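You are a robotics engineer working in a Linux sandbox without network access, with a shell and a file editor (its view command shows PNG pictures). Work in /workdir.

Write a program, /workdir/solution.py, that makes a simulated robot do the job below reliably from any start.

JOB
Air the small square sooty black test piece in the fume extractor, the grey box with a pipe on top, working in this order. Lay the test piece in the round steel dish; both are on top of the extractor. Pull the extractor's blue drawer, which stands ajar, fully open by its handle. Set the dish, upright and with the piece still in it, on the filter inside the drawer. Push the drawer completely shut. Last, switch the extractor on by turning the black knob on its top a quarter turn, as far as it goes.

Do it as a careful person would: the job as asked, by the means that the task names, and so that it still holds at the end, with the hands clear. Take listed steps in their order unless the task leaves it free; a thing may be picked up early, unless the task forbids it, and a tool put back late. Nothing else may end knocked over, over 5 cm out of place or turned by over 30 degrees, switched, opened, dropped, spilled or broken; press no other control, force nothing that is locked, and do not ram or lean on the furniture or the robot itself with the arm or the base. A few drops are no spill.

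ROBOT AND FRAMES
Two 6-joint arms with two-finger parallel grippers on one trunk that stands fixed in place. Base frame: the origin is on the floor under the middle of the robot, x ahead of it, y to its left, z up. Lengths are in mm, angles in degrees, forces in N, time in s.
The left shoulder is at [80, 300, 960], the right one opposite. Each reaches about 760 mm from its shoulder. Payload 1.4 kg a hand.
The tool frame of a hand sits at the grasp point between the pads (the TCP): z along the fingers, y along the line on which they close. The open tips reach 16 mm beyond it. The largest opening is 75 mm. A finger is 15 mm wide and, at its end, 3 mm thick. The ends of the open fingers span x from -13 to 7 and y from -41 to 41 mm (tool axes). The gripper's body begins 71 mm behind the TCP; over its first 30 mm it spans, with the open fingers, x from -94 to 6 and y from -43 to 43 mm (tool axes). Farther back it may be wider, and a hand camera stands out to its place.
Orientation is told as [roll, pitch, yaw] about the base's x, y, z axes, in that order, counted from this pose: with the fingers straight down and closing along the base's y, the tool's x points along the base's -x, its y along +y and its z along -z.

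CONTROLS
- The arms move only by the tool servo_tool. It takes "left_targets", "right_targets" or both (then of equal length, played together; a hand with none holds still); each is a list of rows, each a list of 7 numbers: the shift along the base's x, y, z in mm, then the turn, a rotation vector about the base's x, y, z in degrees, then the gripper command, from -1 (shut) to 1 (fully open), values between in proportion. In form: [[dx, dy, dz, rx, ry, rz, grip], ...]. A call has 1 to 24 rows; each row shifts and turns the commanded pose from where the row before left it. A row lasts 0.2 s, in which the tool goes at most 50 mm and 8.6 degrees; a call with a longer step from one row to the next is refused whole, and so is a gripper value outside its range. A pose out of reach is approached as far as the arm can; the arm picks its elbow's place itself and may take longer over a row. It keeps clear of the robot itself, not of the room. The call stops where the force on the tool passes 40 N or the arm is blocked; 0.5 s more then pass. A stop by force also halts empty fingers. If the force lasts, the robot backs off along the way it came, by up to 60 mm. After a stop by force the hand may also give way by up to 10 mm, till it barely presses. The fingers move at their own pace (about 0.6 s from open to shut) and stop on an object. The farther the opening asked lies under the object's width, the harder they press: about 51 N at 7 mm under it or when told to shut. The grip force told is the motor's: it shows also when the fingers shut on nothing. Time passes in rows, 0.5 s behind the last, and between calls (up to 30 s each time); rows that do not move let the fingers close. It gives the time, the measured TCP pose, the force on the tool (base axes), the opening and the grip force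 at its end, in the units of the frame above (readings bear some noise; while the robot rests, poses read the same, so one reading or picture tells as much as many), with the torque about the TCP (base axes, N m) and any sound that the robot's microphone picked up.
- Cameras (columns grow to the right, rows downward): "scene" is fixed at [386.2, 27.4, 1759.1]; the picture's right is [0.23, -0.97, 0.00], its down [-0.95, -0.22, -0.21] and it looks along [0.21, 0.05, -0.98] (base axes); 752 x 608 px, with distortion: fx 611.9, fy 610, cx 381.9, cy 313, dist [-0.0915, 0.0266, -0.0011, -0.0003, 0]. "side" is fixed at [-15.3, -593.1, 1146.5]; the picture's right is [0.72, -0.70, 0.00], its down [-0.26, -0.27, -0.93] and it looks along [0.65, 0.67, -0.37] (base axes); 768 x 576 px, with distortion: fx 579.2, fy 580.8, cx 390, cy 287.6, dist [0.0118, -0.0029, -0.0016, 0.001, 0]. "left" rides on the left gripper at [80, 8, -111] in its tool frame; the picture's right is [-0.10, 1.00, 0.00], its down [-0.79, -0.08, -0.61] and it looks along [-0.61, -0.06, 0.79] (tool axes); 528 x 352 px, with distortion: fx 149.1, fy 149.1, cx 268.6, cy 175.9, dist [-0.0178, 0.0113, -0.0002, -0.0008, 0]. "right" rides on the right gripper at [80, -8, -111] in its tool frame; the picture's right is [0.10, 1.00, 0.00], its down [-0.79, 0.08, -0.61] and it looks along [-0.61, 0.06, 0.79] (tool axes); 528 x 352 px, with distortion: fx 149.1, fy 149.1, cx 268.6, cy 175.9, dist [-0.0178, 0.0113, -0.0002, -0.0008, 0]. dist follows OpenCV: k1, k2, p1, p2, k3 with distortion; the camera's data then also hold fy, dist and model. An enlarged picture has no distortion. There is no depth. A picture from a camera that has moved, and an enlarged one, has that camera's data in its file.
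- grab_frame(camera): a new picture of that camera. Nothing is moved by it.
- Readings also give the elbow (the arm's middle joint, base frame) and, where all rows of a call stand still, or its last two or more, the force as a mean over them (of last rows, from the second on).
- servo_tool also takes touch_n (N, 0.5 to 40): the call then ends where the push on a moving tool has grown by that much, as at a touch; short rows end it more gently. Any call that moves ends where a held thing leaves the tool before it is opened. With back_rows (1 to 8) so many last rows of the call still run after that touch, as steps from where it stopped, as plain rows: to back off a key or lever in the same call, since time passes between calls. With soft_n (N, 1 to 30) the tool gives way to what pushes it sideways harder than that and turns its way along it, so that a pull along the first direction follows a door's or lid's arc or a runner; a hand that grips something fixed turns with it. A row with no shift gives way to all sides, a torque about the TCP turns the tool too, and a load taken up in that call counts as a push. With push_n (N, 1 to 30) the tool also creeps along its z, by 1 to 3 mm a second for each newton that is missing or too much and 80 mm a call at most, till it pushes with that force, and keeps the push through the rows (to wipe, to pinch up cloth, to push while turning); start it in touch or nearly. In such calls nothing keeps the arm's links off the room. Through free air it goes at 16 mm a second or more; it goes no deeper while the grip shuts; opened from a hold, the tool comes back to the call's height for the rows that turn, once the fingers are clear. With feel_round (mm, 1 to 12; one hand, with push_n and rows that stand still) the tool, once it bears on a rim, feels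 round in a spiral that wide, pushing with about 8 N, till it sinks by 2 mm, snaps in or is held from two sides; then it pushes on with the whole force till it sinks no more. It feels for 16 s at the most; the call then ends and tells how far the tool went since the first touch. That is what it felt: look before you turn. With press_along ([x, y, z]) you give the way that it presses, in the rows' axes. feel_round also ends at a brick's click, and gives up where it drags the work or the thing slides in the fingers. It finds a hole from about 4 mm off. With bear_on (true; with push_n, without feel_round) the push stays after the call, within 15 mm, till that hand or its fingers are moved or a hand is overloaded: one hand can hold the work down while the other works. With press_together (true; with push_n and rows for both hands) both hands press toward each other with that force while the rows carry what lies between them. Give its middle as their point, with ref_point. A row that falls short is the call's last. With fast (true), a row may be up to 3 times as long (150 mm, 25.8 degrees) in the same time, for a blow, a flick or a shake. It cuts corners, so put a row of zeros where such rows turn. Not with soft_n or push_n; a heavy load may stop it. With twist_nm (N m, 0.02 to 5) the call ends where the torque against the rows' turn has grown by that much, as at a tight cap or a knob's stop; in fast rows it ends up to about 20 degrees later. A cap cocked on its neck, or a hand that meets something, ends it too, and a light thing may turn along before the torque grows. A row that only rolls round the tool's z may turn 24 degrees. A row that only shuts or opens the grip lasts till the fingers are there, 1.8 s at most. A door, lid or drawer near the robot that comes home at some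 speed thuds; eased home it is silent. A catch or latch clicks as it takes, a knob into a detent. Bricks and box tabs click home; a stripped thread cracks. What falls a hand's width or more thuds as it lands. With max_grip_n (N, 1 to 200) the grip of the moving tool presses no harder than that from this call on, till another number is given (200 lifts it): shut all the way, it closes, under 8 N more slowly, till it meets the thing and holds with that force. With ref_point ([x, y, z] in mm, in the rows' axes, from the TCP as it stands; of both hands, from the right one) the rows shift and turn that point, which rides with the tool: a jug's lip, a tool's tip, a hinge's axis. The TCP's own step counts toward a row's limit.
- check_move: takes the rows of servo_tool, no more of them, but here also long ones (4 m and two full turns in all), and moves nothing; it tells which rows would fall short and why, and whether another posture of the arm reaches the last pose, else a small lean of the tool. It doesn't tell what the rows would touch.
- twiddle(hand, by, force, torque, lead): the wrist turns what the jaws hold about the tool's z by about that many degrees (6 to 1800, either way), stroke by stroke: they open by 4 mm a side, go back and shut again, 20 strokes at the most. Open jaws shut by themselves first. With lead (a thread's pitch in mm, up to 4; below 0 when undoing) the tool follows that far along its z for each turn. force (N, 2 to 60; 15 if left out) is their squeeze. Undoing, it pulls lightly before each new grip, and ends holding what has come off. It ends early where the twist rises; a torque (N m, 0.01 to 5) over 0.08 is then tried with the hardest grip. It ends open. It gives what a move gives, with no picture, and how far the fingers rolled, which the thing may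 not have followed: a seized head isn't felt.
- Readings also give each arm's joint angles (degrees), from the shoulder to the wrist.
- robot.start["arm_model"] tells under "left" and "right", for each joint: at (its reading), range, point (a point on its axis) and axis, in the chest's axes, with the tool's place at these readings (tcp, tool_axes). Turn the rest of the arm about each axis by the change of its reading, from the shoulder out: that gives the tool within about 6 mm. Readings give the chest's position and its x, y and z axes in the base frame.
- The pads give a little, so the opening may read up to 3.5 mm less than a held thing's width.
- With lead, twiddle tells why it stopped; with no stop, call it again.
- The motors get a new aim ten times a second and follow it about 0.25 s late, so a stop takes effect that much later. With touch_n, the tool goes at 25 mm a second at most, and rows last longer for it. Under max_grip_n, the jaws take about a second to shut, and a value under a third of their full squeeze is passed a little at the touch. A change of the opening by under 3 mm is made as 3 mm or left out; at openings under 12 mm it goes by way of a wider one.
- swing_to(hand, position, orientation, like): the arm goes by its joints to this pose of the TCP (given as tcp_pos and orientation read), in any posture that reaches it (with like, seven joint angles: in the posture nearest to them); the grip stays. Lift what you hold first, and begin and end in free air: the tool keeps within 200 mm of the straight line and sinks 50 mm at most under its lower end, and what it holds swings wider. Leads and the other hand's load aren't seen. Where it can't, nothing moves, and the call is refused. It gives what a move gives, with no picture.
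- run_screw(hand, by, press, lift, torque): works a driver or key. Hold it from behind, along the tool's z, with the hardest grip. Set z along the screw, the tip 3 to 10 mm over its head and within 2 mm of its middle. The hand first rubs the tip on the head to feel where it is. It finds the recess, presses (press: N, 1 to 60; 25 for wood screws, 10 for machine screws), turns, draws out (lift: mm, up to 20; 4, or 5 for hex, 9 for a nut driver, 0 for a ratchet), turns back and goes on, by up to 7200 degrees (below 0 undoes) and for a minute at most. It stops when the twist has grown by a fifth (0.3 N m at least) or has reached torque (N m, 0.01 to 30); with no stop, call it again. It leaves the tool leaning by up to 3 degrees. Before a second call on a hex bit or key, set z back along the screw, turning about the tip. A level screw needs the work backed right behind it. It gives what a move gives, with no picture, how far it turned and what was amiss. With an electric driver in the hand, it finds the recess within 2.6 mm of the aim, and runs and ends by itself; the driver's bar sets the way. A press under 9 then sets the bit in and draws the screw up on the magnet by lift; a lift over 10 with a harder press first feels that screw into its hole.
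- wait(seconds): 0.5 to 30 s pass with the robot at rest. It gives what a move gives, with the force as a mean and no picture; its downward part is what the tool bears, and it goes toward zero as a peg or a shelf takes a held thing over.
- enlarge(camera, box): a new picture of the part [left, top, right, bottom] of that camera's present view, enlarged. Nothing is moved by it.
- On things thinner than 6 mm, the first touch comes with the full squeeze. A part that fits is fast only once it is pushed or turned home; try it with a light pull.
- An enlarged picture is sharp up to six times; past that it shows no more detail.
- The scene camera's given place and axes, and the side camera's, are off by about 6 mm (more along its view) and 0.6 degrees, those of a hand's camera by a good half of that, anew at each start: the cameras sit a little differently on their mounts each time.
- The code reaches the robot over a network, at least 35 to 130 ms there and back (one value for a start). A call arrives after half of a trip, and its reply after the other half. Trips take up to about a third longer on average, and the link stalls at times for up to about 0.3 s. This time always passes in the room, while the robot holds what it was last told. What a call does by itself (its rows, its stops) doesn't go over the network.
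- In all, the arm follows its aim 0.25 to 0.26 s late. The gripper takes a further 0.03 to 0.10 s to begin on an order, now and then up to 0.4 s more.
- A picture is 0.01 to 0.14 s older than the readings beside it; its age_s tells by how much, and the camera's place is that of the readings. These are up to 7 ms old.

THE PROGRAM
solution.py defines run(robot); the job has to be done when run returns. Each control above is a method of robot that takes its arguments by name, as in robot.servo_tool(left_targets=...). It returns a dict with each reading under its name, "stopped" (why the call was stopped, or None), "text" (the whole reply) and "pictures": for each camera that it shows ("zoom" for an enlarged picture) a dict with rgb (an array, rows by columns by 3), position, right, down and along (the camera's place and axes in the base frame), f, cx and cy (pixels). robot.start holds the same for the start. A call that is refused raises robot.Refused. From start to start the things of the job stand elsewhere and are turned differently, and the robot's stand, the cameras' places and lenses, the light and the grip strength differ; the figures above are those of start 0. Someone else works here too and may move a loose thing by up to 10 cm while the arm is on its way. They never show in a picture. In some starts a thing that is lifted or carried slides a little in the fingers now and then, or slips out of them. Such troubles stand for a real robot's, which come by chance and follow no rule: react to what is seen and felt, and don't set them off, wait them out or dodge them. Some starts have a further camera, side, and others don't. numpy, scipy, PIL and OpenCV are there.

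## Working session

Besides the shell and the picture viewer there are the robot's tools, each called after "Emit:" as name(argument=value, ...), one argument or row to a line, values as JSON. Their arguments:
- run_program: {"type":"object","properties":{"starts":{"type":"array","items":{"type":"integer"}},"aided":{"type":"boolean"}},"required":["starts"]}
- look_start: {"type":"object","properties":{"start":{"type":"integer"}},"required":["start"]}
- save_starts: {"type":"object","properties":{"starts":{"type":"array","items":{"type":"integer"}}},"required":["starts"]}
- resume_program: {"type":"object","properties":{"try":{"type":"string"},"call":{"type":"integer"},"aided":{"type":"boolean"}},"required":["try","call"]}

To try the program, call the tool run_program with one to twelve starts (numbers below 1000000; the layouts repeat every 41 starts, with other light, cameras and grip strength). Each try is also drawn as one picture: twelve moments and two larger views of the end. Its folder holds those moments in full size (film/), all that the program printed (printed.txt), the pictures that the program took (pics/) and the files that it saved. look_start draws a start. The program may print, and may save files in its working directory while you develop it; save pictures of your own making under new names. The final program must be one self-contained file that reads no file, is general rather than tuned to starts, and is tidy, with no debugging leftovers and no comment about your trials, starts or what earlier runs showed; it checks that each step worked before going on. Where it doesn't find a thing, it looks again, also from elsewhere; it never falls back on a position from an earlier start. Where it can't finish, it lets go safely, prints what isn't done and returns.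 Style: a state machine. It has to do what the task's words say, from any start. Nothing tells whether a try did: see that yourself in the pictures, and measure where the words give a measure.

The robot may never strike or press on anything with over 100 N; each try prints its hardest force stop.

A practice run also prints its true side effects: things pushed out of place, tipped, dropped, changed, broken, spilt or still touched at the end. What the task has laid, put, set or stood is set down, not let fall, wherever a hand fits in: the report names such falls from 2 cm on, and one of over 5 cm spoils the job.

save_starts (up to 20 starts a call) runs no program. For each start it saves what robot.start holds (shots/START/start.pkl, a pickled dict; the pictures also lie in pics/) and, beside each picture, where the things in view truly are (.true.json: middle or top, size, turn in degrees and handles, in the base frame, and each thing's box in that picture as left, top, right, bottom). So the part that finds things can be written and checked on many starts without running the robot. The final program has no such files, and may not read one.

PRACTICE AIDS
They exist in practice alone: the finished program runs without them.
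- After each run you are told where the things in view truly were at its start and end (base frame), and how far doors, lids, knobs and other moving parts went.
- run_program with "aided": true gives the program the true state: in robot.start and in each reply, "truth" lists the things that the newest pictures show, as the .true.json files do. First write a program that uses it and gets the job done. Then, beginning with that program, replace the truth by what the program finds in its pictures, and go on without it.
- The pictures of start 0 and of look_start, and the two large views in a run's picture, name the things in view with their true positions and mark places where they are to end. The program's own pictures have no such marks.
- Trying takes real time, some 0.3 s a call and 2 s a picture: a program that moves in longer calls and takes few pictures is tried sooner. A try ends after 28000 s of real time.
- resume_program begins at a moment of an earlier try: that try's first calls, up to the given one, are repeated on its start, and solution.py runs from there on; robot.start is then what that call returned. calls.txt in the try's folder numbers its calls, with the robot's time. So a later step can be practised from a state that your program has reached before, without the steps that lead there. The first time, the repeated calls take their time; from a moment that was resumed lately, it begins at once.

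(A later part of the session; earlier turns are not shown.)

```bash
cd /workdir && ls && cat build.sh && cat src/a_geom.py src/b_kin.py
```

```text
__pycache__
build.sh
my
pics
runs
shots
solution.py
src
start0
#!/bin/bash
# build.sh [dev [experiment.py]]
cd /workdir; cat src/[a-y]_*.py > solution.py
[ -n "$2" ] && cat "$2" >> solution.py
[ "$1" = dev ] && cat src/z_dev.py >> solution.py
python3 -m py_compile solution.py
"""Air a test piece in a fume extractor.

Lengths are in mm and angles in degrees. A pose is a 4 x 4 matrix. Things are placed in the
extractor's frame: origin in the middle of its top, x to its right, y to its back, z up.
"""
import itertools
from collections import namedtuple

import cv2
import numpy as np
from scipy.optimize import least_squares
from scipy.spatial.transform import Rotation

# ---------------------------------------------------------------------------- sizes of things

TOP_HEIGHT = 800.0
TOP_HALF = 210.0
HEAD_DEPTH = 100.0
HEAD_ROUNDING = 8.0
WORK_ROOM_RIGHT, WORK_ROOM_FRONT = 245.0, -775.0
PIPE_AT = (120.0, 120.0)
PIPE_RADIUS, COLLAR_RADIUS, COLLAR_HEIGHT = 39.5, 48.0, 40.0
DISPLAY_AT, DISPLAY_HALF = (20.0, -150.3, 0.3), (55.0, 15.7)
NOTICE_AT, NOTICE_HALF = (0.0, -210.7, -50.0), (100.0, 15.0)
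KNOB_AT = (-130.0, -140.0, 0.0)
KNOB_RADIUS, KNOB_FOOT, KNOB_HEIGHT, RIDGE_HALF = 15.7, 7.0, 25.0, (17.7, 5.0)
KNOB_OFF, KNOB_ON = 135.0, 45.0
FRONT_AT, FRONT_HALF = (0.0, -218.7, -175.0), (200.0, 7.0, 80.7)
HANDLE_AT, HANDLE_HALF, HANDLE_RADIUS = (0.0, -265.0, -170.0), 70.0, 6.0
DRAWER_TRAVEL = 300.0
TRAY_HALF, TRAY_RIM = 175.0, -170.0
FILTER_TOP, FILTER_HALF = (0.0, -60.0, -191.0), (140.0, 110.0)
PIECE_HALF = (25.0, 25.0, 4.0)
DISH_RADIUS, DISH_FOOT_RADIUS, DISH_HEIGHT, DISH_FLOOR = 74.2, 53.4, 42.3, 13.0
DISH_FLOOR_RADIUS, DISH_WALL_FOOT, DISH_WALL_TOP = 63.0, 62.0, 73.0

X, Y, Z = np.eye(3)


# ---------------------------------------------------------------------------------- geometry

def rot(axes, *angles):
    """The product of turns about the named axes, the first one outermost."""
    matrix = np.eye(3)
    for axis, angle in zip(axes, np.radians(angles)):
        i, j = {"x": (1, 2), "y": (2, 0), "z": (0, 1)}[axis]
        turn = np.eye(3)
        turn[i, i] = turn[j, j] = np.cos(angle)
        turn[j, i], turn[i, j] = np.sin(angle), -np.sin(angle)
        matrix = matrix @ turn
    return matrix


def pose(position=(0, 0, 0), rotation=None):
    matrix = np.eye(4)
    matrix[:3, 3] = position
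    if rotation is not None:
        matrix[:3, :3] = rotation
    return matrix


def inv(a):
    return pose(-a[:3, 3] @ a[:3, :3], a[:3, :3].T)


def apply(a, points):
    return np.asarray(points, float) @ a[:3, :3].T + a[:3, 3]


def nudge(six):
    """The pose given by a shift and a rotation vector."""
    return pose(six[:3], Rotation.from_rotvec(np.array(six[3:], float), degrees=True).as_matrix())


def difference(a, b):
    """The shift and the rotation vector that take pose a to pose b."""
    turn = Rotation.from_matrix(b[:3, :3] @ a[:3, :3].T).as_rotvec(degrees=True)
    return np.r_[b[:3, 3] - a[:3, 3], turn]


def yaw_of(a):
    return np.degrees(np.arctan2(a[1, 0], a[0, 0]))


def tilt_of(a):
    return np.degrees(np.arccos(np.clip(a[2, 2], -1, 1)))


def wrap(angle, period=360.0):
    return (angle + period / 2) % period - period / 2


def unit(v):
    return v / np.maximum(np.linalg.norm(v, axis=-1, keepdims=True), 1e-9)


class Box:
    """A block between two corners of a frame."""

    def __init__(self, low, high, frame=None):
        self.low, self.high = np.minimum(low, high).astype(float), np.maximum(low, high).astype(float)
        self.frame = np.eye(4) if frame is None else frame

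    def distance(self, points):
        local = apply(inv(self.frame), points)
        beyond = np.maximum(self.low - local, local - self.high)
        return np.linalg.norm(np.maximum(beyond, 0), axis=-1) + np.minimum(beyond.max(-1), 0)

    def hides(self, eye, points, margin=0.0):
        start = apply(inv(self.frame), eye)
        way = apply(inv(self.frame), points) - start + 1e-9
        a, b = (self.low - margin - start) / way, (self.high + margin - start) / way
        return np.maximum(np.minimum(a, b).max(-1), 0) < np.minimum(np.maximum(a, b).min(-1), 1)


class Drum:
    """A cylinder round the z axis of a frame."""

    def __init__(self, radius, bottom, top, frame):
        self.radius, self.bottom, self.top, self.frame = radius, bottom, top, frame

    def distance(self, points):
        local = apply(inv(self.frame), points)
        aside = np.hypot(local[..., 0], local[..., 1]) - self.radius
        above = np.maximum(self.bottom - local[..., 2], local[..., 2] - self.top)
        return np.hypot(np.maximum(aside, 0), np.maximum(above, 0)) + np.minimum(np.maximum(aside, above), 0)

    def hides(self, eye, points, margin=0.0):
        start = apply(inv(self.frame), eye)
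        way = apply(inv(self.frame), points) - start + 1e-9
        a, b = (self.bottom - margin - start[2]) / way[..., 2], (self.top + margin - start[2]) / way[..., 2]
        first, last = np.maximum(np.minimum(a, b), 0), np.minimum(np.maximum(a, b), 1)
        nearest = np.clip(-(way[..., :2] @ start[:2]) / (way[..., :2] ** 2).sum(-1), first, last)
        aside = np.linalg.norm(start[:2] + nearest[..., None] * way[..., :2], axis=-1)
        return (first < last) & (aside < self.radius + margin)


class Bowl(Drum):
    """The dish as a hollow body."""

    def __init__(self, frame):
        super().__init__(DISH_RADIUS + 2, 0, DISH_HEIGHT + 1, frame)

    def distance(self, points):
        local = apply(inv(self.frame), points)
        foot = np.array([DISH_WALL_FOOT, 0.0])
        wall = np.array([DISH_WALL_TOP, DISH_HEIGHT - 2]) - foot
        offset = np.stack([np.hypot(local[..., 0], local[..., 1]), local[..., 2]], -1) - foot
        share = np.clip(offset @ wall / (wall @ wall), 0, 1)
        return np.linalg.norm(offset - share[..., None] * wall, axis=-1) - 2.5

    def hides(self, eye, points, margin=0.0):
        start, local = apply(inv(self.frame), eye), apply(inv(self.frame), points)
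        share = (DISH_HEIGHT - start[2]) / (local[..., 2:] - start[2] - 1e-9)
        mouth = (start + share * (local - start))[..., :2]
        within = np.maximum(np.linalg.norm(mouth, axis=-1), np.linalg.norm(local[..., :2], axis=-1)) < DISH_WALL_TOP - 3
        return super().hides(eye, points, margin) & ~(within & (local[..., 2] > 1) & (start[2] > DISH_HEIGHT))


# -------------------------------------------------------------------------------- kinematics

FINGERS_DOWN = np.diag([-1.0, 1.0, -1.0])
ARM_BASE = {"left": np.array([60.0, 300.0, 960.0]), "right": np.array([60.0, -300.0, 960.0])}
SHOULDER_OUT, UPPER_ARM, FOREARM, FOREARM_BEND, WRIST_LINK = 20.0, 264.0, 252.2, 13.75, 74.0
WRIST_IN_TOOL = np.array([-44.0, 0.0, -166.2])
JOINT_LOW = np.array([-140.0, -80.0, 30.0, -84.0, -80.0, -113.0])
JOINT_HIGH = np.array([140.0, 113.0, 168.0, 84.0, 80.0, 113.0])
GIVE = np.array([0.0, 0.04, 0.04, 0.45, 1.4, 0.0])
STICTION = np.array([0.2, 0.75, 0.55, 0.4, 0.3, 0.35])
WIDEST = 75.0
FINGER_BACK = ((39.4, 12.3), (44.2, -13.7), (60.0, -51.6), (61.0, -62.0))
FINGER_SLANT = ((-9.0, 36.2, 5.0), (-44.7, 38.7, -33.0))
SLIDE_EDGE = -60.0


def joints_of(reply, side):
    """The six joint angles, signed alike for both arms."""
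    j = reply[side + "_joint angles"]
    sign = 1 if side == "left" else -1
    return np.array([-sign * j[0], j[1], j[3], j[4], sign * (j[5] - 90), sign * j[6]])


def tool_of(reply, side):
    return pose(reply[side + "_tcp_pos"], rot("zyx", *reply[side + "_orientation"][::-1]) @ FINGERS_DOWN)


def skeleton(side, q):
    """Shoulder, elbow and the two wrist joints in the base frame."""
    heading = np.radians(q[0])
    slopes = np.radians([90, q[1], q[1] + q[2] - FOREARM_BEND, q[1] + q[2] + q[3]])
    links = np.c_[np.sin(slopes) * np.cos(heading), np.sin(slopes) * np.sin(heading), np.cos(slopes)]
    return ARM_BASE[side] + np.cumsum(links * np.c_[[SHOULDER_OUT, UPPER_ARM, FOREARM, WRIST_LINK]], axis=0)


def forward(side, q):
    rotation = rot("zyxz", q[0], q[1] + q[2] + q[3] - 180, q[4], q[5]) @ FINGERS_DOWN
    return pose(skeleton(side, q)[3] - rotation @ WRIST_IN_TOOL, rotation)


def fold(out, up, pitch):
    """Shoulder, elbow and wrist angles that bring the forearm's end there, or None beyond the arm's length."""
    cosine = (out ** 2 + up ** 2 - UPPER_ARM ** 2 - FOREARM ** 2) / (2 * UPPER_ARM * FOREARM)
    if abs(cosine) > 1:
        return None
    bend = np.arccos(cosine)
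    lean = np.degrees(np.arctan2(out, up) - np.arctan2(FOREARM * np.sin(bend), UPPER_ARM + FOREARM * cosine))
    elbow = np.degrees(bend) + FOREARM_BEND
    return np.array([lean, elbow, pitch + 180 - lean - elbow])


def extension(q):
    """How far out and up from the shoulder the forearm ends."""
    slopes = np.radians([q[1], q[1] + q[2] - FOREARM_BEND])
    return np.array([np.sin(slopes), np.cos(slopes)]) @ (UPPER_ARM, FOREARM)


def backward(side, tool):
    """Joint angles for a tool pose in the base frame, or None beyond the arm's length."""
    wrist = apply(tool, WRIST_IN_TOOL) - ARM_BASE[side]
    heading = np.degrees(np.arctan2(wrist[1], wrist[0]))
    m = rot("z", -heading) @ tool[:3, :3] @ FINGERS_DOWN
    pitch, sway, roll = np.arctan2(m[0, 2], m[2, 2]), -np.arcsin(np.clip(m[1, 2], -1, 1)), np.arctan2(m[1, 0], m[1, 1])
    middle = fold(np.hypot(wrist[0], wrist[1]) - SHOULDER_OUT + WRIST_LINK * np.sin(pitch),
                  wrist[2] + WRIST_LINK * np.cos(pitch), np.degrees(pitch))
    return None if middle is None else np.r_[heading, middle, np.degrees([sway, roll])]


def blend(a, b, share):
    """A posture between two others; what stands upright in the hand at both stays upright."""
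    ups = [rot("yxz", q[1:4].sum() - 180, q[4], q[5])[2] for q in (a, b)]
    heading, roll = (a + share * (b - a))[[0, 5]]
    up = rot("z", roll) @ unit(ups[0] + share * (ups[1] - ups[0]))
    middle = fold(*(extension(a) + share * (extension(b) - extension(a))), -np.degrees(np.arcsin(up[0])))
    return np.r_[heading, middle, np.degrees(np.arctan2(up[1], up[2])), roll]


def raised(q, height, retreat=0.0):
    """The posture with the hand that much higher, and drawn in at least as far as the arm's length demands."""
    out, up = extension(q)
    longest = max(np.hypot(out, up), 0.98 * (UPPER_ARM + FOREARM))
    up = min(up + height, 0.8 * longest)
    out = min(max(out - retreat, min(out, 220.0)), np.sqrt(longest ** 2 - up ** 2))
    return np.r_[q[0], fold(out, up, q[1:4].sum() - 180), q[4:]]


def droop(q):
    """How far the arm's weight bends it beyond what the joints read."""
    upper, fore, hand = np.sin(np.radians([q[1], q[1] + q[2] - FOREARM_BEND, q[1:4].sum()]))
    hanging, sway = -np.cos(np.radians(q[1:4].sum())), np.radians(q[4])
    wrist = (1.07 + 0.52 * np.cos(sway)) * hand
    elbow = 5.1 * fore + wrist
    return np.array([0, 8.5 * upper + elbow, elbow, wrist, -0.52 * hanging * np.sin(sway), 0]) * GIVE


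def joint_room(q):
    """How far the nearest joint is from the end of its useful range."""
    return -np.inf if q is None else min((q - JOINT_LOW).min(), (JOINT_HIGH - q).min())


def hand_boxes(tool, opening):
    boxes = [Box((-96, -44, -88), (8, 44, -54), tool), Box((-92, -29, -195), (-15, 29, -88), tool)]
    for sign in (-1, 1):
        for low, high, back, thick in ((-3, 16, -18, 6), (-25, -3, -38, 14), (-40, -25, -54, 19), (-66, -40, -96, 22)):
            boxes.append(Box((back, sign * opening / 2, low), (7, sign * (opening / 2 + thick), high), tool))
    return boxes


def arm_drums(side, q, base):
    points = apply(base, skeleton(side, q))
    drums = []
    for a, b, radius in zip(points, points[1:], (48, 48, 58)):
        frame = pose(a, Rotation.align_vectors([b - a], [Z])[0].as_matrix())
        drums.append(Drum(radius, -40, np.linalg.norm(b - a) + 40, frame))
    return drums


def hand_points(side, opening):
    """Points on the hand's surface, camera included, in the tool's frame."""
    gap = opening / 2
    points = [(x, sign * (gap + y), z) for sign in (-1, 1)
              for z in (15.5, 8, 0, -8, -16, -24, -32, -42, -52, -63)
              for y in (0, np.interp(z, (-52, -14, 16), (23, 6.7, 2.5)))
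              for x in np.linspace(6.5, np.interp(z, (-52, -33, 16), (-90, -45, -4)), 4)]
    points += itertools.product((-94, -69, -44, -19, 6), (-43, -21, 0, 21, 43), (-62, -85))
    points += [(-44 + 30 * x, 30 * y, z) for x, y in ((1, 0), (-1.6, 0), (0, 1), (0, -1)) for z in (-110, -145, -185)]
    camera = pose((87.5, 9 if side == "left" else -9, -120.5), rot("y", -37.6))
    points += list(apply(camera, list(itertools.product((-11.5, 11.5), repeat=3))))
    points += [(x, 0, -116) for x in (0, 20, 40, 60)]
    return np.array(points)
```

```bash
cd /workdir && cat src/c_vision.py src/d_arm.py
```

```text
# ---------------------------------------------------------------------------------- outlines
# An outline is an array with one row for each sample of an edge: its point, its direction, a
# direction toward its inner side, the channel that shows it, the sign of the step from the outer
# to the inner side (0: either), and its weight.

DARK, LIGHT, EITHER, BLUE, YELLOW = (0, -1), (0, 1), (0, 0), (1, 1), (1, -1)
POINT, ALONG, INWARD, CHANNEL, SIGN, WEIGHT = slice(0, 3), slice(3, 6), slice(6, 9), 9, 10, 11


def samples(points, along, inward, look, weight):
    rows = np.empty((len(points), 12))
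    rows[:, POINT], rows[:, ALONG], rows[:, INWARD], rows[:, CHANNEL:] = points, along, inward, (*look, weight)
    return rows


def line(a, b, inward, look, count, weight=1.0):
    a, b = np.asarray(a, float), np.asarray(b, float)
    return samples(a + np.c_[np.linspace(0, 1, count + 2)[1:-1]] * (b - a), unit(b - a), inward, look, weight)


def ring(centre, radius, look, count, weight=1.0):
    angles = np.arange(count) * 2 * np.pi / count
    out = np.c_[np.cos(angles), np.sin(angles), np.zeros(count)]
    return samples(centre + radius * out, np.cross(Z, out), -out, look, weight)


def facing(rows, eye, slope=0.0):
    """Which samples of a ring lie on the side of its wall that the eye sees from outside."""
    return ((-rows[:, INWARD] - slope * Z) * unit(eye - rows[:, POINT])).sum(1) > 0.03


def patch(centre, u, v, look, spacing):
    return [line(centre + s * a - b, centre + s * a + b, -s * unit(a), look, int(2 * np.linalg.norm(b) / spacing) + 2)
            for a, b in ((u, v), (v, u)) for s in (-1, 1)]


def rod(a, b, radius, eye, look, count, weight=1.0):
    a, b = np.asarray(a, float), np.asarray(b, float)
    aside = unit(np.cross(b - a, eye - a))
    return [line(a + s * radius * aside, b + s * radius * aside, -s * aside, look, count, weight) for s in (-1, 1)]


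def block(centre, half, rounding, eye, look, spacing, crease=0.0, underside=True):
    """The silhouette of a block with rounded edges, and the creases round its top with their weight."""
    edges, axes = [], np.eye(3)
    for (i, j, k), si, sj in itertools.product(((0, 1, 2), (0, 2, 1), (1, 2, 0)), (-1, 1), (-1, 1)):
        first, second, reach = si * axes[i], sj * axes[j], (half[k] - rounding) * axes[k]
        core = centre + (half[i] - rounding) * first + (half[j] - rounding) * second
        shown = [(eye - core) @ normal > rounding for normal in (first, second)]
        count = int(2 * half[k] / spacing) + 1
        if second[2] < 0 and not underside or count < 3:
            continue
        if shown[0] != shown[1]:
            out = unit(np.cross(reach, eye - core))
            out *= np.sign(out @ (first + second))
            middle = core + rounding * out
            edges.append(line(middle - reach, middle + reach, -out, EITHER if crease and k == 2 else look, count))
        elif crease and shown[0] and second[2] > 0:
            middle = core + rounding * unit(first + second)
            edges.append(line(middle - reach, middle + reach, second - first, LIGHT, count, crease))
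    return edges


def extractor_outline(eye):
    edges = block(-HEAD_DEPTH / 2 * Z, (TOP_HALF, TOP_HALF, HEAD_DEPTH / 2), HEAD_ROUNDING, eye, LIGHT, 12,
                  crease=0.25, underside=False)
    pipe = np.r_[PIPE_AT, 0]
    edges += rod(pipe + 60 * Z, pipe + 320 * Z, PIPE_RADIUS, eye, EITHER, 10, 0.3)
    if eye[2] > 5:
        foot = ring(pipe, COLLAR_RADIUS, BLUE, 36)
        edges += patch(np.array(DISPLAY_AT), DISPLAY_HALF[0] * X, DISPLAY_HALF[1] * Y, DARK, 8)
        edges += [foot[facing(foot, eye)], *rod(pipe + 4 * Z, pipe + (COLLAR_HEIGHT - 4) * Z, COLLAR_RADIUS, eye, BLUE, 5)]
    if unit(eye - NOTICE_AT)[1] < -0.2:
        edges += patch(np.array(NOTICE_AT), NOTICE_HALF[0] * X, NOTICE_HALF[1] * Z, YELLOW, 14)
    return np.vstack(edges)


def drawer_outline(eye):
    return np.vstack(block(np.array(FRONT_AT), FRONT_HALF, 3.0, eye, BLUE, 10))


def piece_outline(eye):
    return np.vstack(block(PIECE_HALF[2] * Z, PIECE_HALF, 0.8, eye, DARK, 5.5))


def dish_outline(eye):
    rim = ring(DISH_HEIGHT * Z, DISH_RADIUS, DARK, 72)
    near = facing(rim, eye, 0.25)
    rim[near, SIGN], rim[near, WEIGHT] = 0, 0.5
    foot = ring(2 * Z, DISH_FOOT_RADIUS, LIGHT, 40, 0.3)
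    floor = ring(DISH_FLOOR * Z, DISH_FLOOR_RADIUS, LIGHT, 48, 0.7)
    return np.vstack([rim, foot[facing(foot, eye, 0.6)], floor[~Bowl(np.eye(4)).hides(eye, floor[:, POINT])]])


def knob_outline(eye):
    half = (*RIDGE_HALF, (KNOB_HEIGHT - KNOB_FOOT) / 2)
    ridge = np.vstack(block((KNOB_FOOT + half[2]) * Z, half, 2.0, eye, DARK, 3.0, underside=False))
    foot, shoulder = ring(0 * Z, KNOB_RADIUS, DARK, 24), ring(KNOB_FOOT * Z, KNOB_RADIUS, DARK, 24)
    disc = np.vstack([foot[facing(foot, eye)], shoulder[~facing(shoulder, eye)]])
    sight = ridge[:, POINT] - eye
    behind = eye + sight * np.c_[(KNOB_FOOT - eye[2]) / sight[:, 2]]
    on_disc = np.hypot(behind[:, 0], behind[:, 1]) < KNOB_RADIUS
    ridge[on_disc, SIGN], ridge[on_disc, WEIGHT] = 0, 0.3
    covered = Box((-half[0], -half[1], KNOB_FOOT), (half[0], half[1], KNOB_HEIGHT)).hides(eye, disc[:, POINT], 1.0)
    return np.vstack([ridge, disc[~covered]])


def fingers_outline(eye):
    """The open fingers in the tool's frame, as the hand's own camera sees them."""
    edges = [line((7, 8, SLIDE_EDGE), (7, 22, SLIDE_EDGE), -Z, DARK, 5)]
    for sign in (-1, 1):
        back = np.array([(7, sign * y, z) for y, z in FINGER_BACK])
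        edges += [line(a, b, -sign * Y, DARK, count) for a, b, count in zip(back, back[1:], (12, 14, 3))]
        edges.append(line(back[0] - 3 * sign * Y, back[0], -Z, DARK, 1))
        edges.append(line(*(np.array(FINGER_SLANT) * (1, sign, 1)), sign * Y, DARK, 16))
    return np.vstack(edges)


OUTLINES = {"extractor": extractor_outline, "drawer": drawer_outline, "piece": piece_outline,
            "dish": dish_outline, "knob": knob_outline, "fingers": fingers_outline}


def plan_view(name):
    """A thing's outline as seen from straight above."""
    if name == "piece":
        return np.vstack(patch(2 * PIECE_HALF[2] * Z, PIECE_HALF[0] * X, PIECE_HALF[1] * Y, DARK, 4))
    if name == "dish":
        return ring(DISH_HEIGHT * Z, DISH_RADIUS, DARK, 90)
    return np.vstack(patch(0 * Z, (TOP_HALF - 2) * X, (TOP_HALF - 2) * Y, LIGHT, 10)
                     + patch(np.array(DISPLAY_AT), DISPLAY_HALF[0] * X, DISPLAY_HALF[1] * Y, DARK, 10)
                     + [ring(np.r_[PIPE_AT, 0], COLLAR_RADIUS, BLUE, 48)])


def solids(name, place):
    """The bodies of a thing that block the view."""
    if name == "extractor":
        inner, pipe = TOP_HALF - 4, pose(np.r_[PIPE_AT, 0])
        return [Box((-inner, -inner, -TOP_HEIGHT), (inner, inner, -4)), Drum(PIPE_RADIUS - 3, 0, 1500, pipe),
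                Drum(COLLAR_RADIUS - 3, 0, COLLAR_HEIGHT, pipe)]
    if name == "drawer":
        return [Box(np.subtract(FRONT_AT, FRONT_HALF) + 2, np.add(FRONT_AT, FRONT_HALF) - 2, place)]
    if name == "dish":
        return [Bowl(place)]
    if name == "knob":
        return [Drum(KNOB_RADIUS + 2, 0, KNOB_HEIGHT, place)]
    return [Box((-27, -27, 0), (27, 27, 9), place)]


# ---------------------------------------------------------------------------------- pictures

Fit = namedtuple("Fit", "camera places support seen information")


class View:
    """A picture with its camera's pose in the extractor's frame and the robot's parts that block it."""

    def __init__(self, picture, camera, screens=()):
        self.camera, self.screens = camera, list(screens)
        self.focal = np.array([picture["f"], picture.get("fy", picture["f"])])
        self.centre = np.array([picture["cx"], picture["cy"]])
        self.distortion = picture.get("dist", np.zeros(5))
        self.rgb = picture["rgb"]
        rgb = cv2.GaussianBlur(np.asarray(picture["rgb"], np.float32), (0, 0), 0.7)
        grey = rgb.mean(2)
        rgb /= np.median((rgb[::4, ::4] + 1) / (grey[::4, ::4, None] + 1), axis=(0, 1))
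        self.channels = np.dstack([grey, rgb[..., 2] - (rgb[..., 0] + rgb[..., 1]) / 2])
        self.size = np.array(grey.shape[::-1])

    def project(self, points, camera=None):
        local = apply(inv(self.camera if camera is None else camera), points)
        flat = np.clip(local[..., :2] / np.maximum(local[..., 2:], 1e-3), -2.5, 2.5)
        x, y = flat[..., 0], flat[..., 1]
        k1, k2, p1, p2, k3 = self.distortion
        r2 = x * x + y * y
        gain = np.maximum(1 + r2 * (k1 + r2 * (k2 + r2 * k3)), 0.8)
        bent = np.stack([x * gain + 2 * p1 * x * y + p2 * (r2 + 2 * x * x),
                         y * gain + 2 * p2 * x * y + p1 * (r2 + 2 * y * y)], -1)
        return bent * self.focal + self.centre

    def read(self, pixels):
        flat = np.clip(pixels.reshape(-1, 2), 0, self.size - 1.001)
        (column, row), (right, down) = flat.astype(int).T, (flat % 1).T[..., None]
        image = self.channels
        upper = image[row, column] * (1 - right) + image[row, column + 1] * right
        lower = image[row + 1, column] * (1 - right) + image[row + 1, column + 1] * right
        return (upper * (1 - down) + lower * down).reshape(pixels.shape)

    def shows(self, points, bodies=(), camera=None):
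        """Which points lie in the picture with nothing in front of them."""
        camera = self.camera if camera is None else camera
        pixels = self.project(points, camera)
        clear = ((pixels > 3) & (pixels < self.size - 4)).all(-1)
        as_told = apply(self.camera @ inv(camera), points)
        for screen in self.screens:
            clear &= ~screen.hides(self.camera[:3, 3], as_told, 4.0)
        for body in bodies:
            clear &= ~body.hides(camera[:3, 3], points)
        return clear

    def normals(self, rows, place, camera=None):
        """The pixels of an outline's samples and their unit normals toward the inner side."""
        pixels, ahead, inner = (self.project(apply(place, rows[:, POINT] + step), camera)
                                for step in (0, rows[:, ALONG], rows[:, INWARD]))
        normals = unit((ahead - pixels)[:, ::-1] * (1, -1))
        return pixels, normals * np.c_[np.sign((normals * (inner - pixels)).sum(1))]

    def steps(self, rows, pixels, normals, reach, keep):
        """The offsets and strengths of the likeliest edges along each normal."""
        offsets = np.arange(-reach - 3, reach + 4.0)
        grid = pixels[:, None] + offsets[:, None] * normals[:, None]
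        aside = (normals[:, ::-1] * (1.2, -1.2))[:, None]
        both = (self.read(grid) + self.read(grid + aside) + self.read(grid - aside)) / 3
        profile = np.where(np.c_[rows[:, CHANNEL]] > 0, both[..., 1], both[..., 0])
        slope, sign = np.gradient(profile, axis=1), np.c_[rows[:, SIGN]]
        slope = np.where(sign == 0, np.abs(slope), slope * sign)
        level = cv2.blur(both[..., 0], (7, 1))[:, 3:-3] + 25
        before, here, after = slope[:, 2:-4], slope[:, 3:-3], slope[:, 4:-2]
        contrast = np.where((here > before) & (here >= after), np.maximum(here / level - 0.008, 0), 0)
        fine = offsets[3:-3] + np.clip((after - before) / np.maximum(2 * (2 * here - before - after), 1e-6), -1, 1)
        best = np.argsort(-contrast, axis=1)[:, :keep]
        contrast = np.take_along_axis(contrast, best, 1)
        return np.take_along_axis(fine, best, 1), contrast / (contrast + 0.015)

    def outlines(self, places, camera):
        """The samples of each thing's outline that this view can show."""
        shown = {}
        for name, place in places.items():
            rows = OUTLINES[name](apply(inv(place), camera[:3, 3]))
            bodies = [body for other in places if other != name or name == "extractor"
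                      for body in solids(other, places[other])]
            shown[name] = rows[self.shows(apply(place, rows[:, POINT]), bodies, camera)]
        return shown

    def fit(self, places, spreads, pivot=None):
        """Move the camera and the things until their outlines lie on the picture's edges.

        spreads holds six standard deviations for each thing that may move, in its own axes, and for
        "camera", in the axes of pivot.
        """
        pivot = self.camera if pivot is None else pivot
        free = [(name, axis) for name in spreads for axis in range(6) if spreads[name][axis] > 0]

        def poses(state):
            moves = {name: np.zeros(6) for name in ("camera", *places)}
            for (name, axis), value in zip(free, state):
                moves[name][axis] = value * spreads[name][axis]
            return (pivot @ nudge(moves["camera"]) @ inv(pivot) @ self.camera,
                    {name: places[name] @ nudge(moves[name]) for name in places})

        def pixels_at(state):
            camera, moved = poses(state)
            return self.project(np.vstack([apply(moved[name], shown[name][:, POINT]) for name in places]), camera)

        state, prior, chance = np.zeros(len(free)), np.eye(len(free)), np.random.default_rng(0)
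        for scatter, tries in ((1.2, 96), (0.35, 32), (0.08, 8), (0, 1), (0, 1)):
            camera, moved = poses(state)
            shown = self.outlines(moved, camera)
            rows = np.vstack(list(shown.values()))
            if len(rows) < 10:
                return Fit(self.camera, places, dict.fromkeys(places, 0.0), dict.fromkeys(places, 0), None)
            pixels, normals = map(np.vstack, zip(*(self.normals(shown[name], moved[name], camera) for name in places)))
            slopes = np.stack([((pixels_at(state + 0.01 * e) - pixels) * normals).sum(1) * 100 for e in prior], 1)
            doubt = scatter * np.linalg.norm(slopes, axis=1)
            reach = int(np.clip(2.5 * np.percentile(doubt, 80), 4, 70))
            offsets, strengths = self.steps(rows, pixels, normals, reach, 5 if scatter else 3)
            points = np.vstack([apply(moved[name], shown[name][:, POINT]) for name in places])
            sharp = np.hypot(0.6, 0.6 * self.focal[0] / apply(inv(camera), points)[:, 2])
            moves = scatter * chance.standard_normal((tries, len(free)))
            moves[0] = 0
            for share in (0.4, 0.3, 0.2, 0.15, 0.1, 0.07, 0.05, 0.05):
                blur = np.hypot(sharp, share * doubt)
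                misses = offsets - (moves @ slopes.T)[..., None]
                votes = strengths * np.exp(-0.5 * (misses / np.c_[blur]) ** 2)
                total = votes.sum(-1)
                weights = rows[:, WEIGHT] * total / (total + 0.1) / blur ** 2
                pull = (weights * (votes * misses).sum(-1) / (total + 1e-9)) @ slopes - state - moves
                curvature = (slopes.T * weights[:, None]) @ slopes + prior
                moves = moves + np.linalg.solve(curvature, pull[..., None])[..., 0]
            best = np.argmax(votes.max(-1) @ rows[:, WEIGHT] - 0.5 * ((state + moves) ** 2).sum(1))
            state = state + moves[best]

        owners = np.repeat(list(places), [len(shown[name]) for name in places])
        matched = votes[best].max(-1) * rows[:, WEIGHT]
        support = {name: matched[owners == name].sum() / max(rows[owners == name, WEIGHT].sum(), 1) for name in places}
        self.last = (rows, owners, pixels, normals, misses[best], votes[best], points)
        count = sum(name == "camera" for name, _ in free)
        information = None
        if count == 6:
            index = [k for k, (name, _) in enumerate(free) if name == "camera"]
            scale = np.outer(spreads["camera"], spreads["camera"])
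            information = (np.linalg.inv(np.linalg.inv(curvature[best])[np.ix_(index, index)]) - np.eye(6)) / scale
        return Fit(*poses(state), support, {name: len(shown[name]) for name in places}, information)

    def sweep(self, rows, plane, half, cell, yaws, count):
        """The likeliest places of a flat outline within a square of a plane."""
        size = int(np.linalg.norm(rows[:, :2], axis=1).max() / cell) + 1
        ticks = cell * np.arange(-int(half / cell) - size, int(half / cell) + size + 1)
        grid = apply(plane, np.dstack([*np.meshgrid(ticks, ticks), np.full((len(ticks),) * 2, rows[:, 2].max())]))
        flat = cv2.GaussianBlur(self.read(self.project(grid)), (0, 0), 0.7)
        slopes = np.stack(np.gradient(flat, axis=(1, 0)), -1) / (flat[..., :1, None] + 25)
        slopes *= self.shows(grid)[..., None, None] / (np.linalg.norm(slopes, axis=-1, keepdims=True) + 0.06)
        slopes = slopes.reshape(len(ticks), len(ticks), 4).astype(np.float32)
        scores = []
        for yaw in yaws:
            pattern = np.zeros((2 * size + 1, 2 * size + 1, 2, 2), np.float32)
            cells = np.rint(rows[:, POINT] @ rot("z", -yaw) / cell).astype(int) + size
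            step = unit((rows[:, INWARD] @ rot("z", -yaw))[:, :2]) * np.c_[rows[:, SIGN] * rows[:, WEIGHT]]
            np.add.at(pattern, (cells[:, 1], cells[:, 0], rows[:, CHANNEL].astype(int)), step)
            scores.append(cv2.matchTemplate(slopes, pattern.reshape(2 * size + 1, -1, 4), cv2.TM_CCORR))
        scores, ticks, found = np.array(scores), ticks[size:-size], []
        for _ in range(count):
            turn, row, column = np.unravel_index(scores.argmax(), scores.shape)
            found.append(plane @ pose((ticks[column], ticks[row], 0), rot("z", yaws[turn])))
            alike = np.abs(wrap(np.subtract(yaws, yaws[turn]))) < 86
            scores[alike, max(row - 5, 0):row + 6, max(column - 5, 0):column + 6] = -np.inf
        return found


def camera_of(picture):
    axes = np.array([picture["right"], picture["down"], picture["along"]]).T
    return pose(picture["position"], Rotation.from_matrix(axes).as_matrix())


# -------------------------------------------------------------------------------------- arms

class Setback(Exception):
    """A step has not worked."""


class Arm:
    """One arm. It learns from its own camera where the hand truly is, and makes up for sticking joints.

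    A posture holds the joints' true angles; the readings differ from it by offsets and droop.
    """

    def __init__(self, robot, side, base):
        self.robot, self.side, self.told_base = robot, side, base
        self.reply = robot.start
        self.aim = tool_of(robot.start, side)
        self.play = np.zeros(6)
        self.gap = WIDEST
        self.mount = inv(self.aim) @ camera_of(robot.start["pictures"][side])
        self.mount_known = False
        self.errors = np.zeros(12)
        self.doubt = np.diag(np.square([0.7, 0.9, 1.2, 2.2, 2.2, 2.2, 11, 11, 7, 0.3, 0.3, 0.8]))
        self.base = base
        self.home = self.reading

    @property
    def reading(self):
        return joints_of(self.reply, self.side)

    @property
    def posture(self):
        return self.posture_at(self.reading)

    @property
    def tool(self):
        return self.tool_at(self.posture)

    @property
    def opening(self):
        return self.reply[self.side + "_opening"]

    @property
    def shoulder(self):
        return apply(self.base, ARM_BASE[self.side])

    def posture_at(self, reading):
        return reading + self.errors[:6] + droop(reading)

    def reading_at(self, posture):
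        return posture - self.errors[:6] - droop(posture - self.errors[:6])

    def tool_at(self, posture):
        return self.base @ forward(self.side, posture)

    def room(self, posture):
        return -np.inf if posture is None else joint_room(self.reading_at(posture))

    def solve(self, tool, room=0.0):
        """The posture for a tool pose, or None if it leaves the joints less room than that."""
        posture = backward(self.side, inv(self.base) @ tool)
        return posture if self.room(posture) >= room else None

    def bearing(self, point):
        return np.degrees(np.arctan2(*(point - self.shoulder)[1::-1]))

    def sensitivity(self):
        """How the tool's pose, in its own axes, changes with each unknown error."""
        moved = [self.base @ nudge(step[6:]) @ forward(self.side, self.posture + step[:6]) for step in 0.01 * np.eye(12)]
        return 100 * np.array([difference(np.eye(4), inv(self.tool) @ tool) for tool in moved]).T

    def spread(self):
        slopes = self.sensitivity()
        return np.hypot(np.sqrt(np.diag(slopes @ self.doubt @ slopes.T)), [3, 3, 3, 0.7, 0.7, 0.7])

    def learn(self, seen_tool, information):
        """One step of a Kalman filter over the joints' offsets and the base's place."""
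        slopes = self.sensitivity()
        self.doubt[:6, :6] += np.diag(np.square([0.15, 0.12, 0.15, 0.25, 0.25, 0.2]))
        noise = 3 * np.linalg.inv(information + 1e-4 * np.eye(6)) + np.diag(np.square([0.4] * 3 + [0.12] * 3))
        gain = self.doubt @ slopes.T @ np.linalg.inv(slopes @ self.doubt @ slopes.T + noise)
        self.errors += gain @ difference(np.eye(4), inv(self.tool) @ seen_tool)
        self.doubt -= gain @ slopes @ self.doubt
        self.base = self.told_base @ nudge(self.errors[6:])

    def lead(self):
        """How far each joint's command lies from its reading."""
        commanded = backward(self.side, self.aim)
        return np.zeros(6) if commanded is None else commanded - self.reading

    def send(self, aims, **options):
        """Run the commanded pose through these poses. Tells whether the call ran to its end."""
        before, lead, poses = self.reading, self.lead(), [self.aim, *aims]
        rows = [[*map(float, difference(a, b)), 2 * self.gap / WIDEST - 1] for a, b in zip(poses, poses[1:])]
        self.reply = self.robot.servo_tool(**{self.side + "_targets": rows}, **options)
        self.aim = poses[-1]
        if self.reply["stopped"]:
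            there = tool_of(self.reply, self.side)
            along = [pose(a[:3, 3] + share * row[:3], (nudge(share * row[:6]) @ a)[:3, :3])
                     for a, row in zip(poses, np.array(rows)) for share in np.linspace(0, 1, 21)]
            self.aim = min(along, key=lambda aim: np.linalg.norm(difference(aim, there)))
        self.play = np.clip(self.play + self.lead() - lead, -1.3 * STICTION, 1.3 * STICTION)
        return not self.reply["stopped"]

    def follow(self, postures, pace, strain=1.5, **options):
        """Go through the postures at pace mm a row, keeping at most strain degrees of the joints' present load."""
        postures = [self.posture, *postures]
        path = np.array([self.reading] + [self.reading_at(blend(a, b, share)) for a, b in zip(postures, postures[1:])
                                          for share in np.linspace(0, 1, 17)[1:]])
        load, play = self.lead() - self.play, self.play
        commands = [path[0] + self.lead()]
        for count, (a, b) in enumerate(zip(path, path[1:]), 1):
            play = np.clip(play + 2.5 * (b - a), np.minimum(play, -STICTION), np.maximum(play, STICTION))
            eased = load + min(count / 8, 1) * (np.clip(load, -strain, strain) - load)
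            commands.append(np.clip(b + eased + play, JOINT_LOW - 3, JOINT_HIGH + 3))
        poses = [forward(self.side, command) for command in commands]
        steps = np.array([difference(a, b) for a, b in zip(poses, poses[1:])])
        rows = np.maximum(np.linalg.norm(steps[:, :3], axis=1) / pace,
                          np.linalg.norm(steps[:, 3:], axis=1) / min(0.3 * pace, 5.0))
        clock = np.r_[0, np.cumsum(rows + 1e-6)]
        stops = np.linspace(0, clock[-1], int(clock[-1] / 23) + 2)
        for begin, end in zip(stops, stops[1:]):
            times = begin + (end - begin) * np.sin(np.linspace(0, np.pi / 2, int(end - begin) + 3)[1:]) ** 2
            aims = np.array([np.interp(times, clock, joint) for joint in np.transpose(commands)]).T
            if not self.send([forward(self.side, aim) for aim in aims], **options):
                return False
        return True

    def move(self, postures, pace, strain=1.5):
        if not self.follow(postures, pace, strain):
            raise Setback(f"the {self.side} arm was stopped: {self.reply['stopped']}")

    def reach(self, tool, pace=10.0, within=None, strain=1.5):
        """Go to a nearby tool pose and, if asked, correct until the hand rests within so many mm of it."""
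        posture = self.solve(tool, -2.0)
        if posture is None:
            raise Setback(f"a pose is out of the {self.side} arm's reach")
        self.move([posture], pace, strain)
        for _ in range(5 if within else 0):
            miss = difference(self.tool, tool)
            if np.linalg.norm(miss[:3]) < within and np.linalg.norm(miss[3:]) < 0.7 * within:
                break
            self.move([posture], pace, strain + 2)

    def grip(self, gap, force=200.0):
        self.gap = gap
        self.send([self.aim] * 6, max_grip_n=force)

    def bodies(self):
        camera = Box((0, -22, -138), (104, 22, -104), self.tool)
        return [*hand_boxes(self.tool, self.opening), camera, *arm_drums(self.side, self.posture, self.base)]
```

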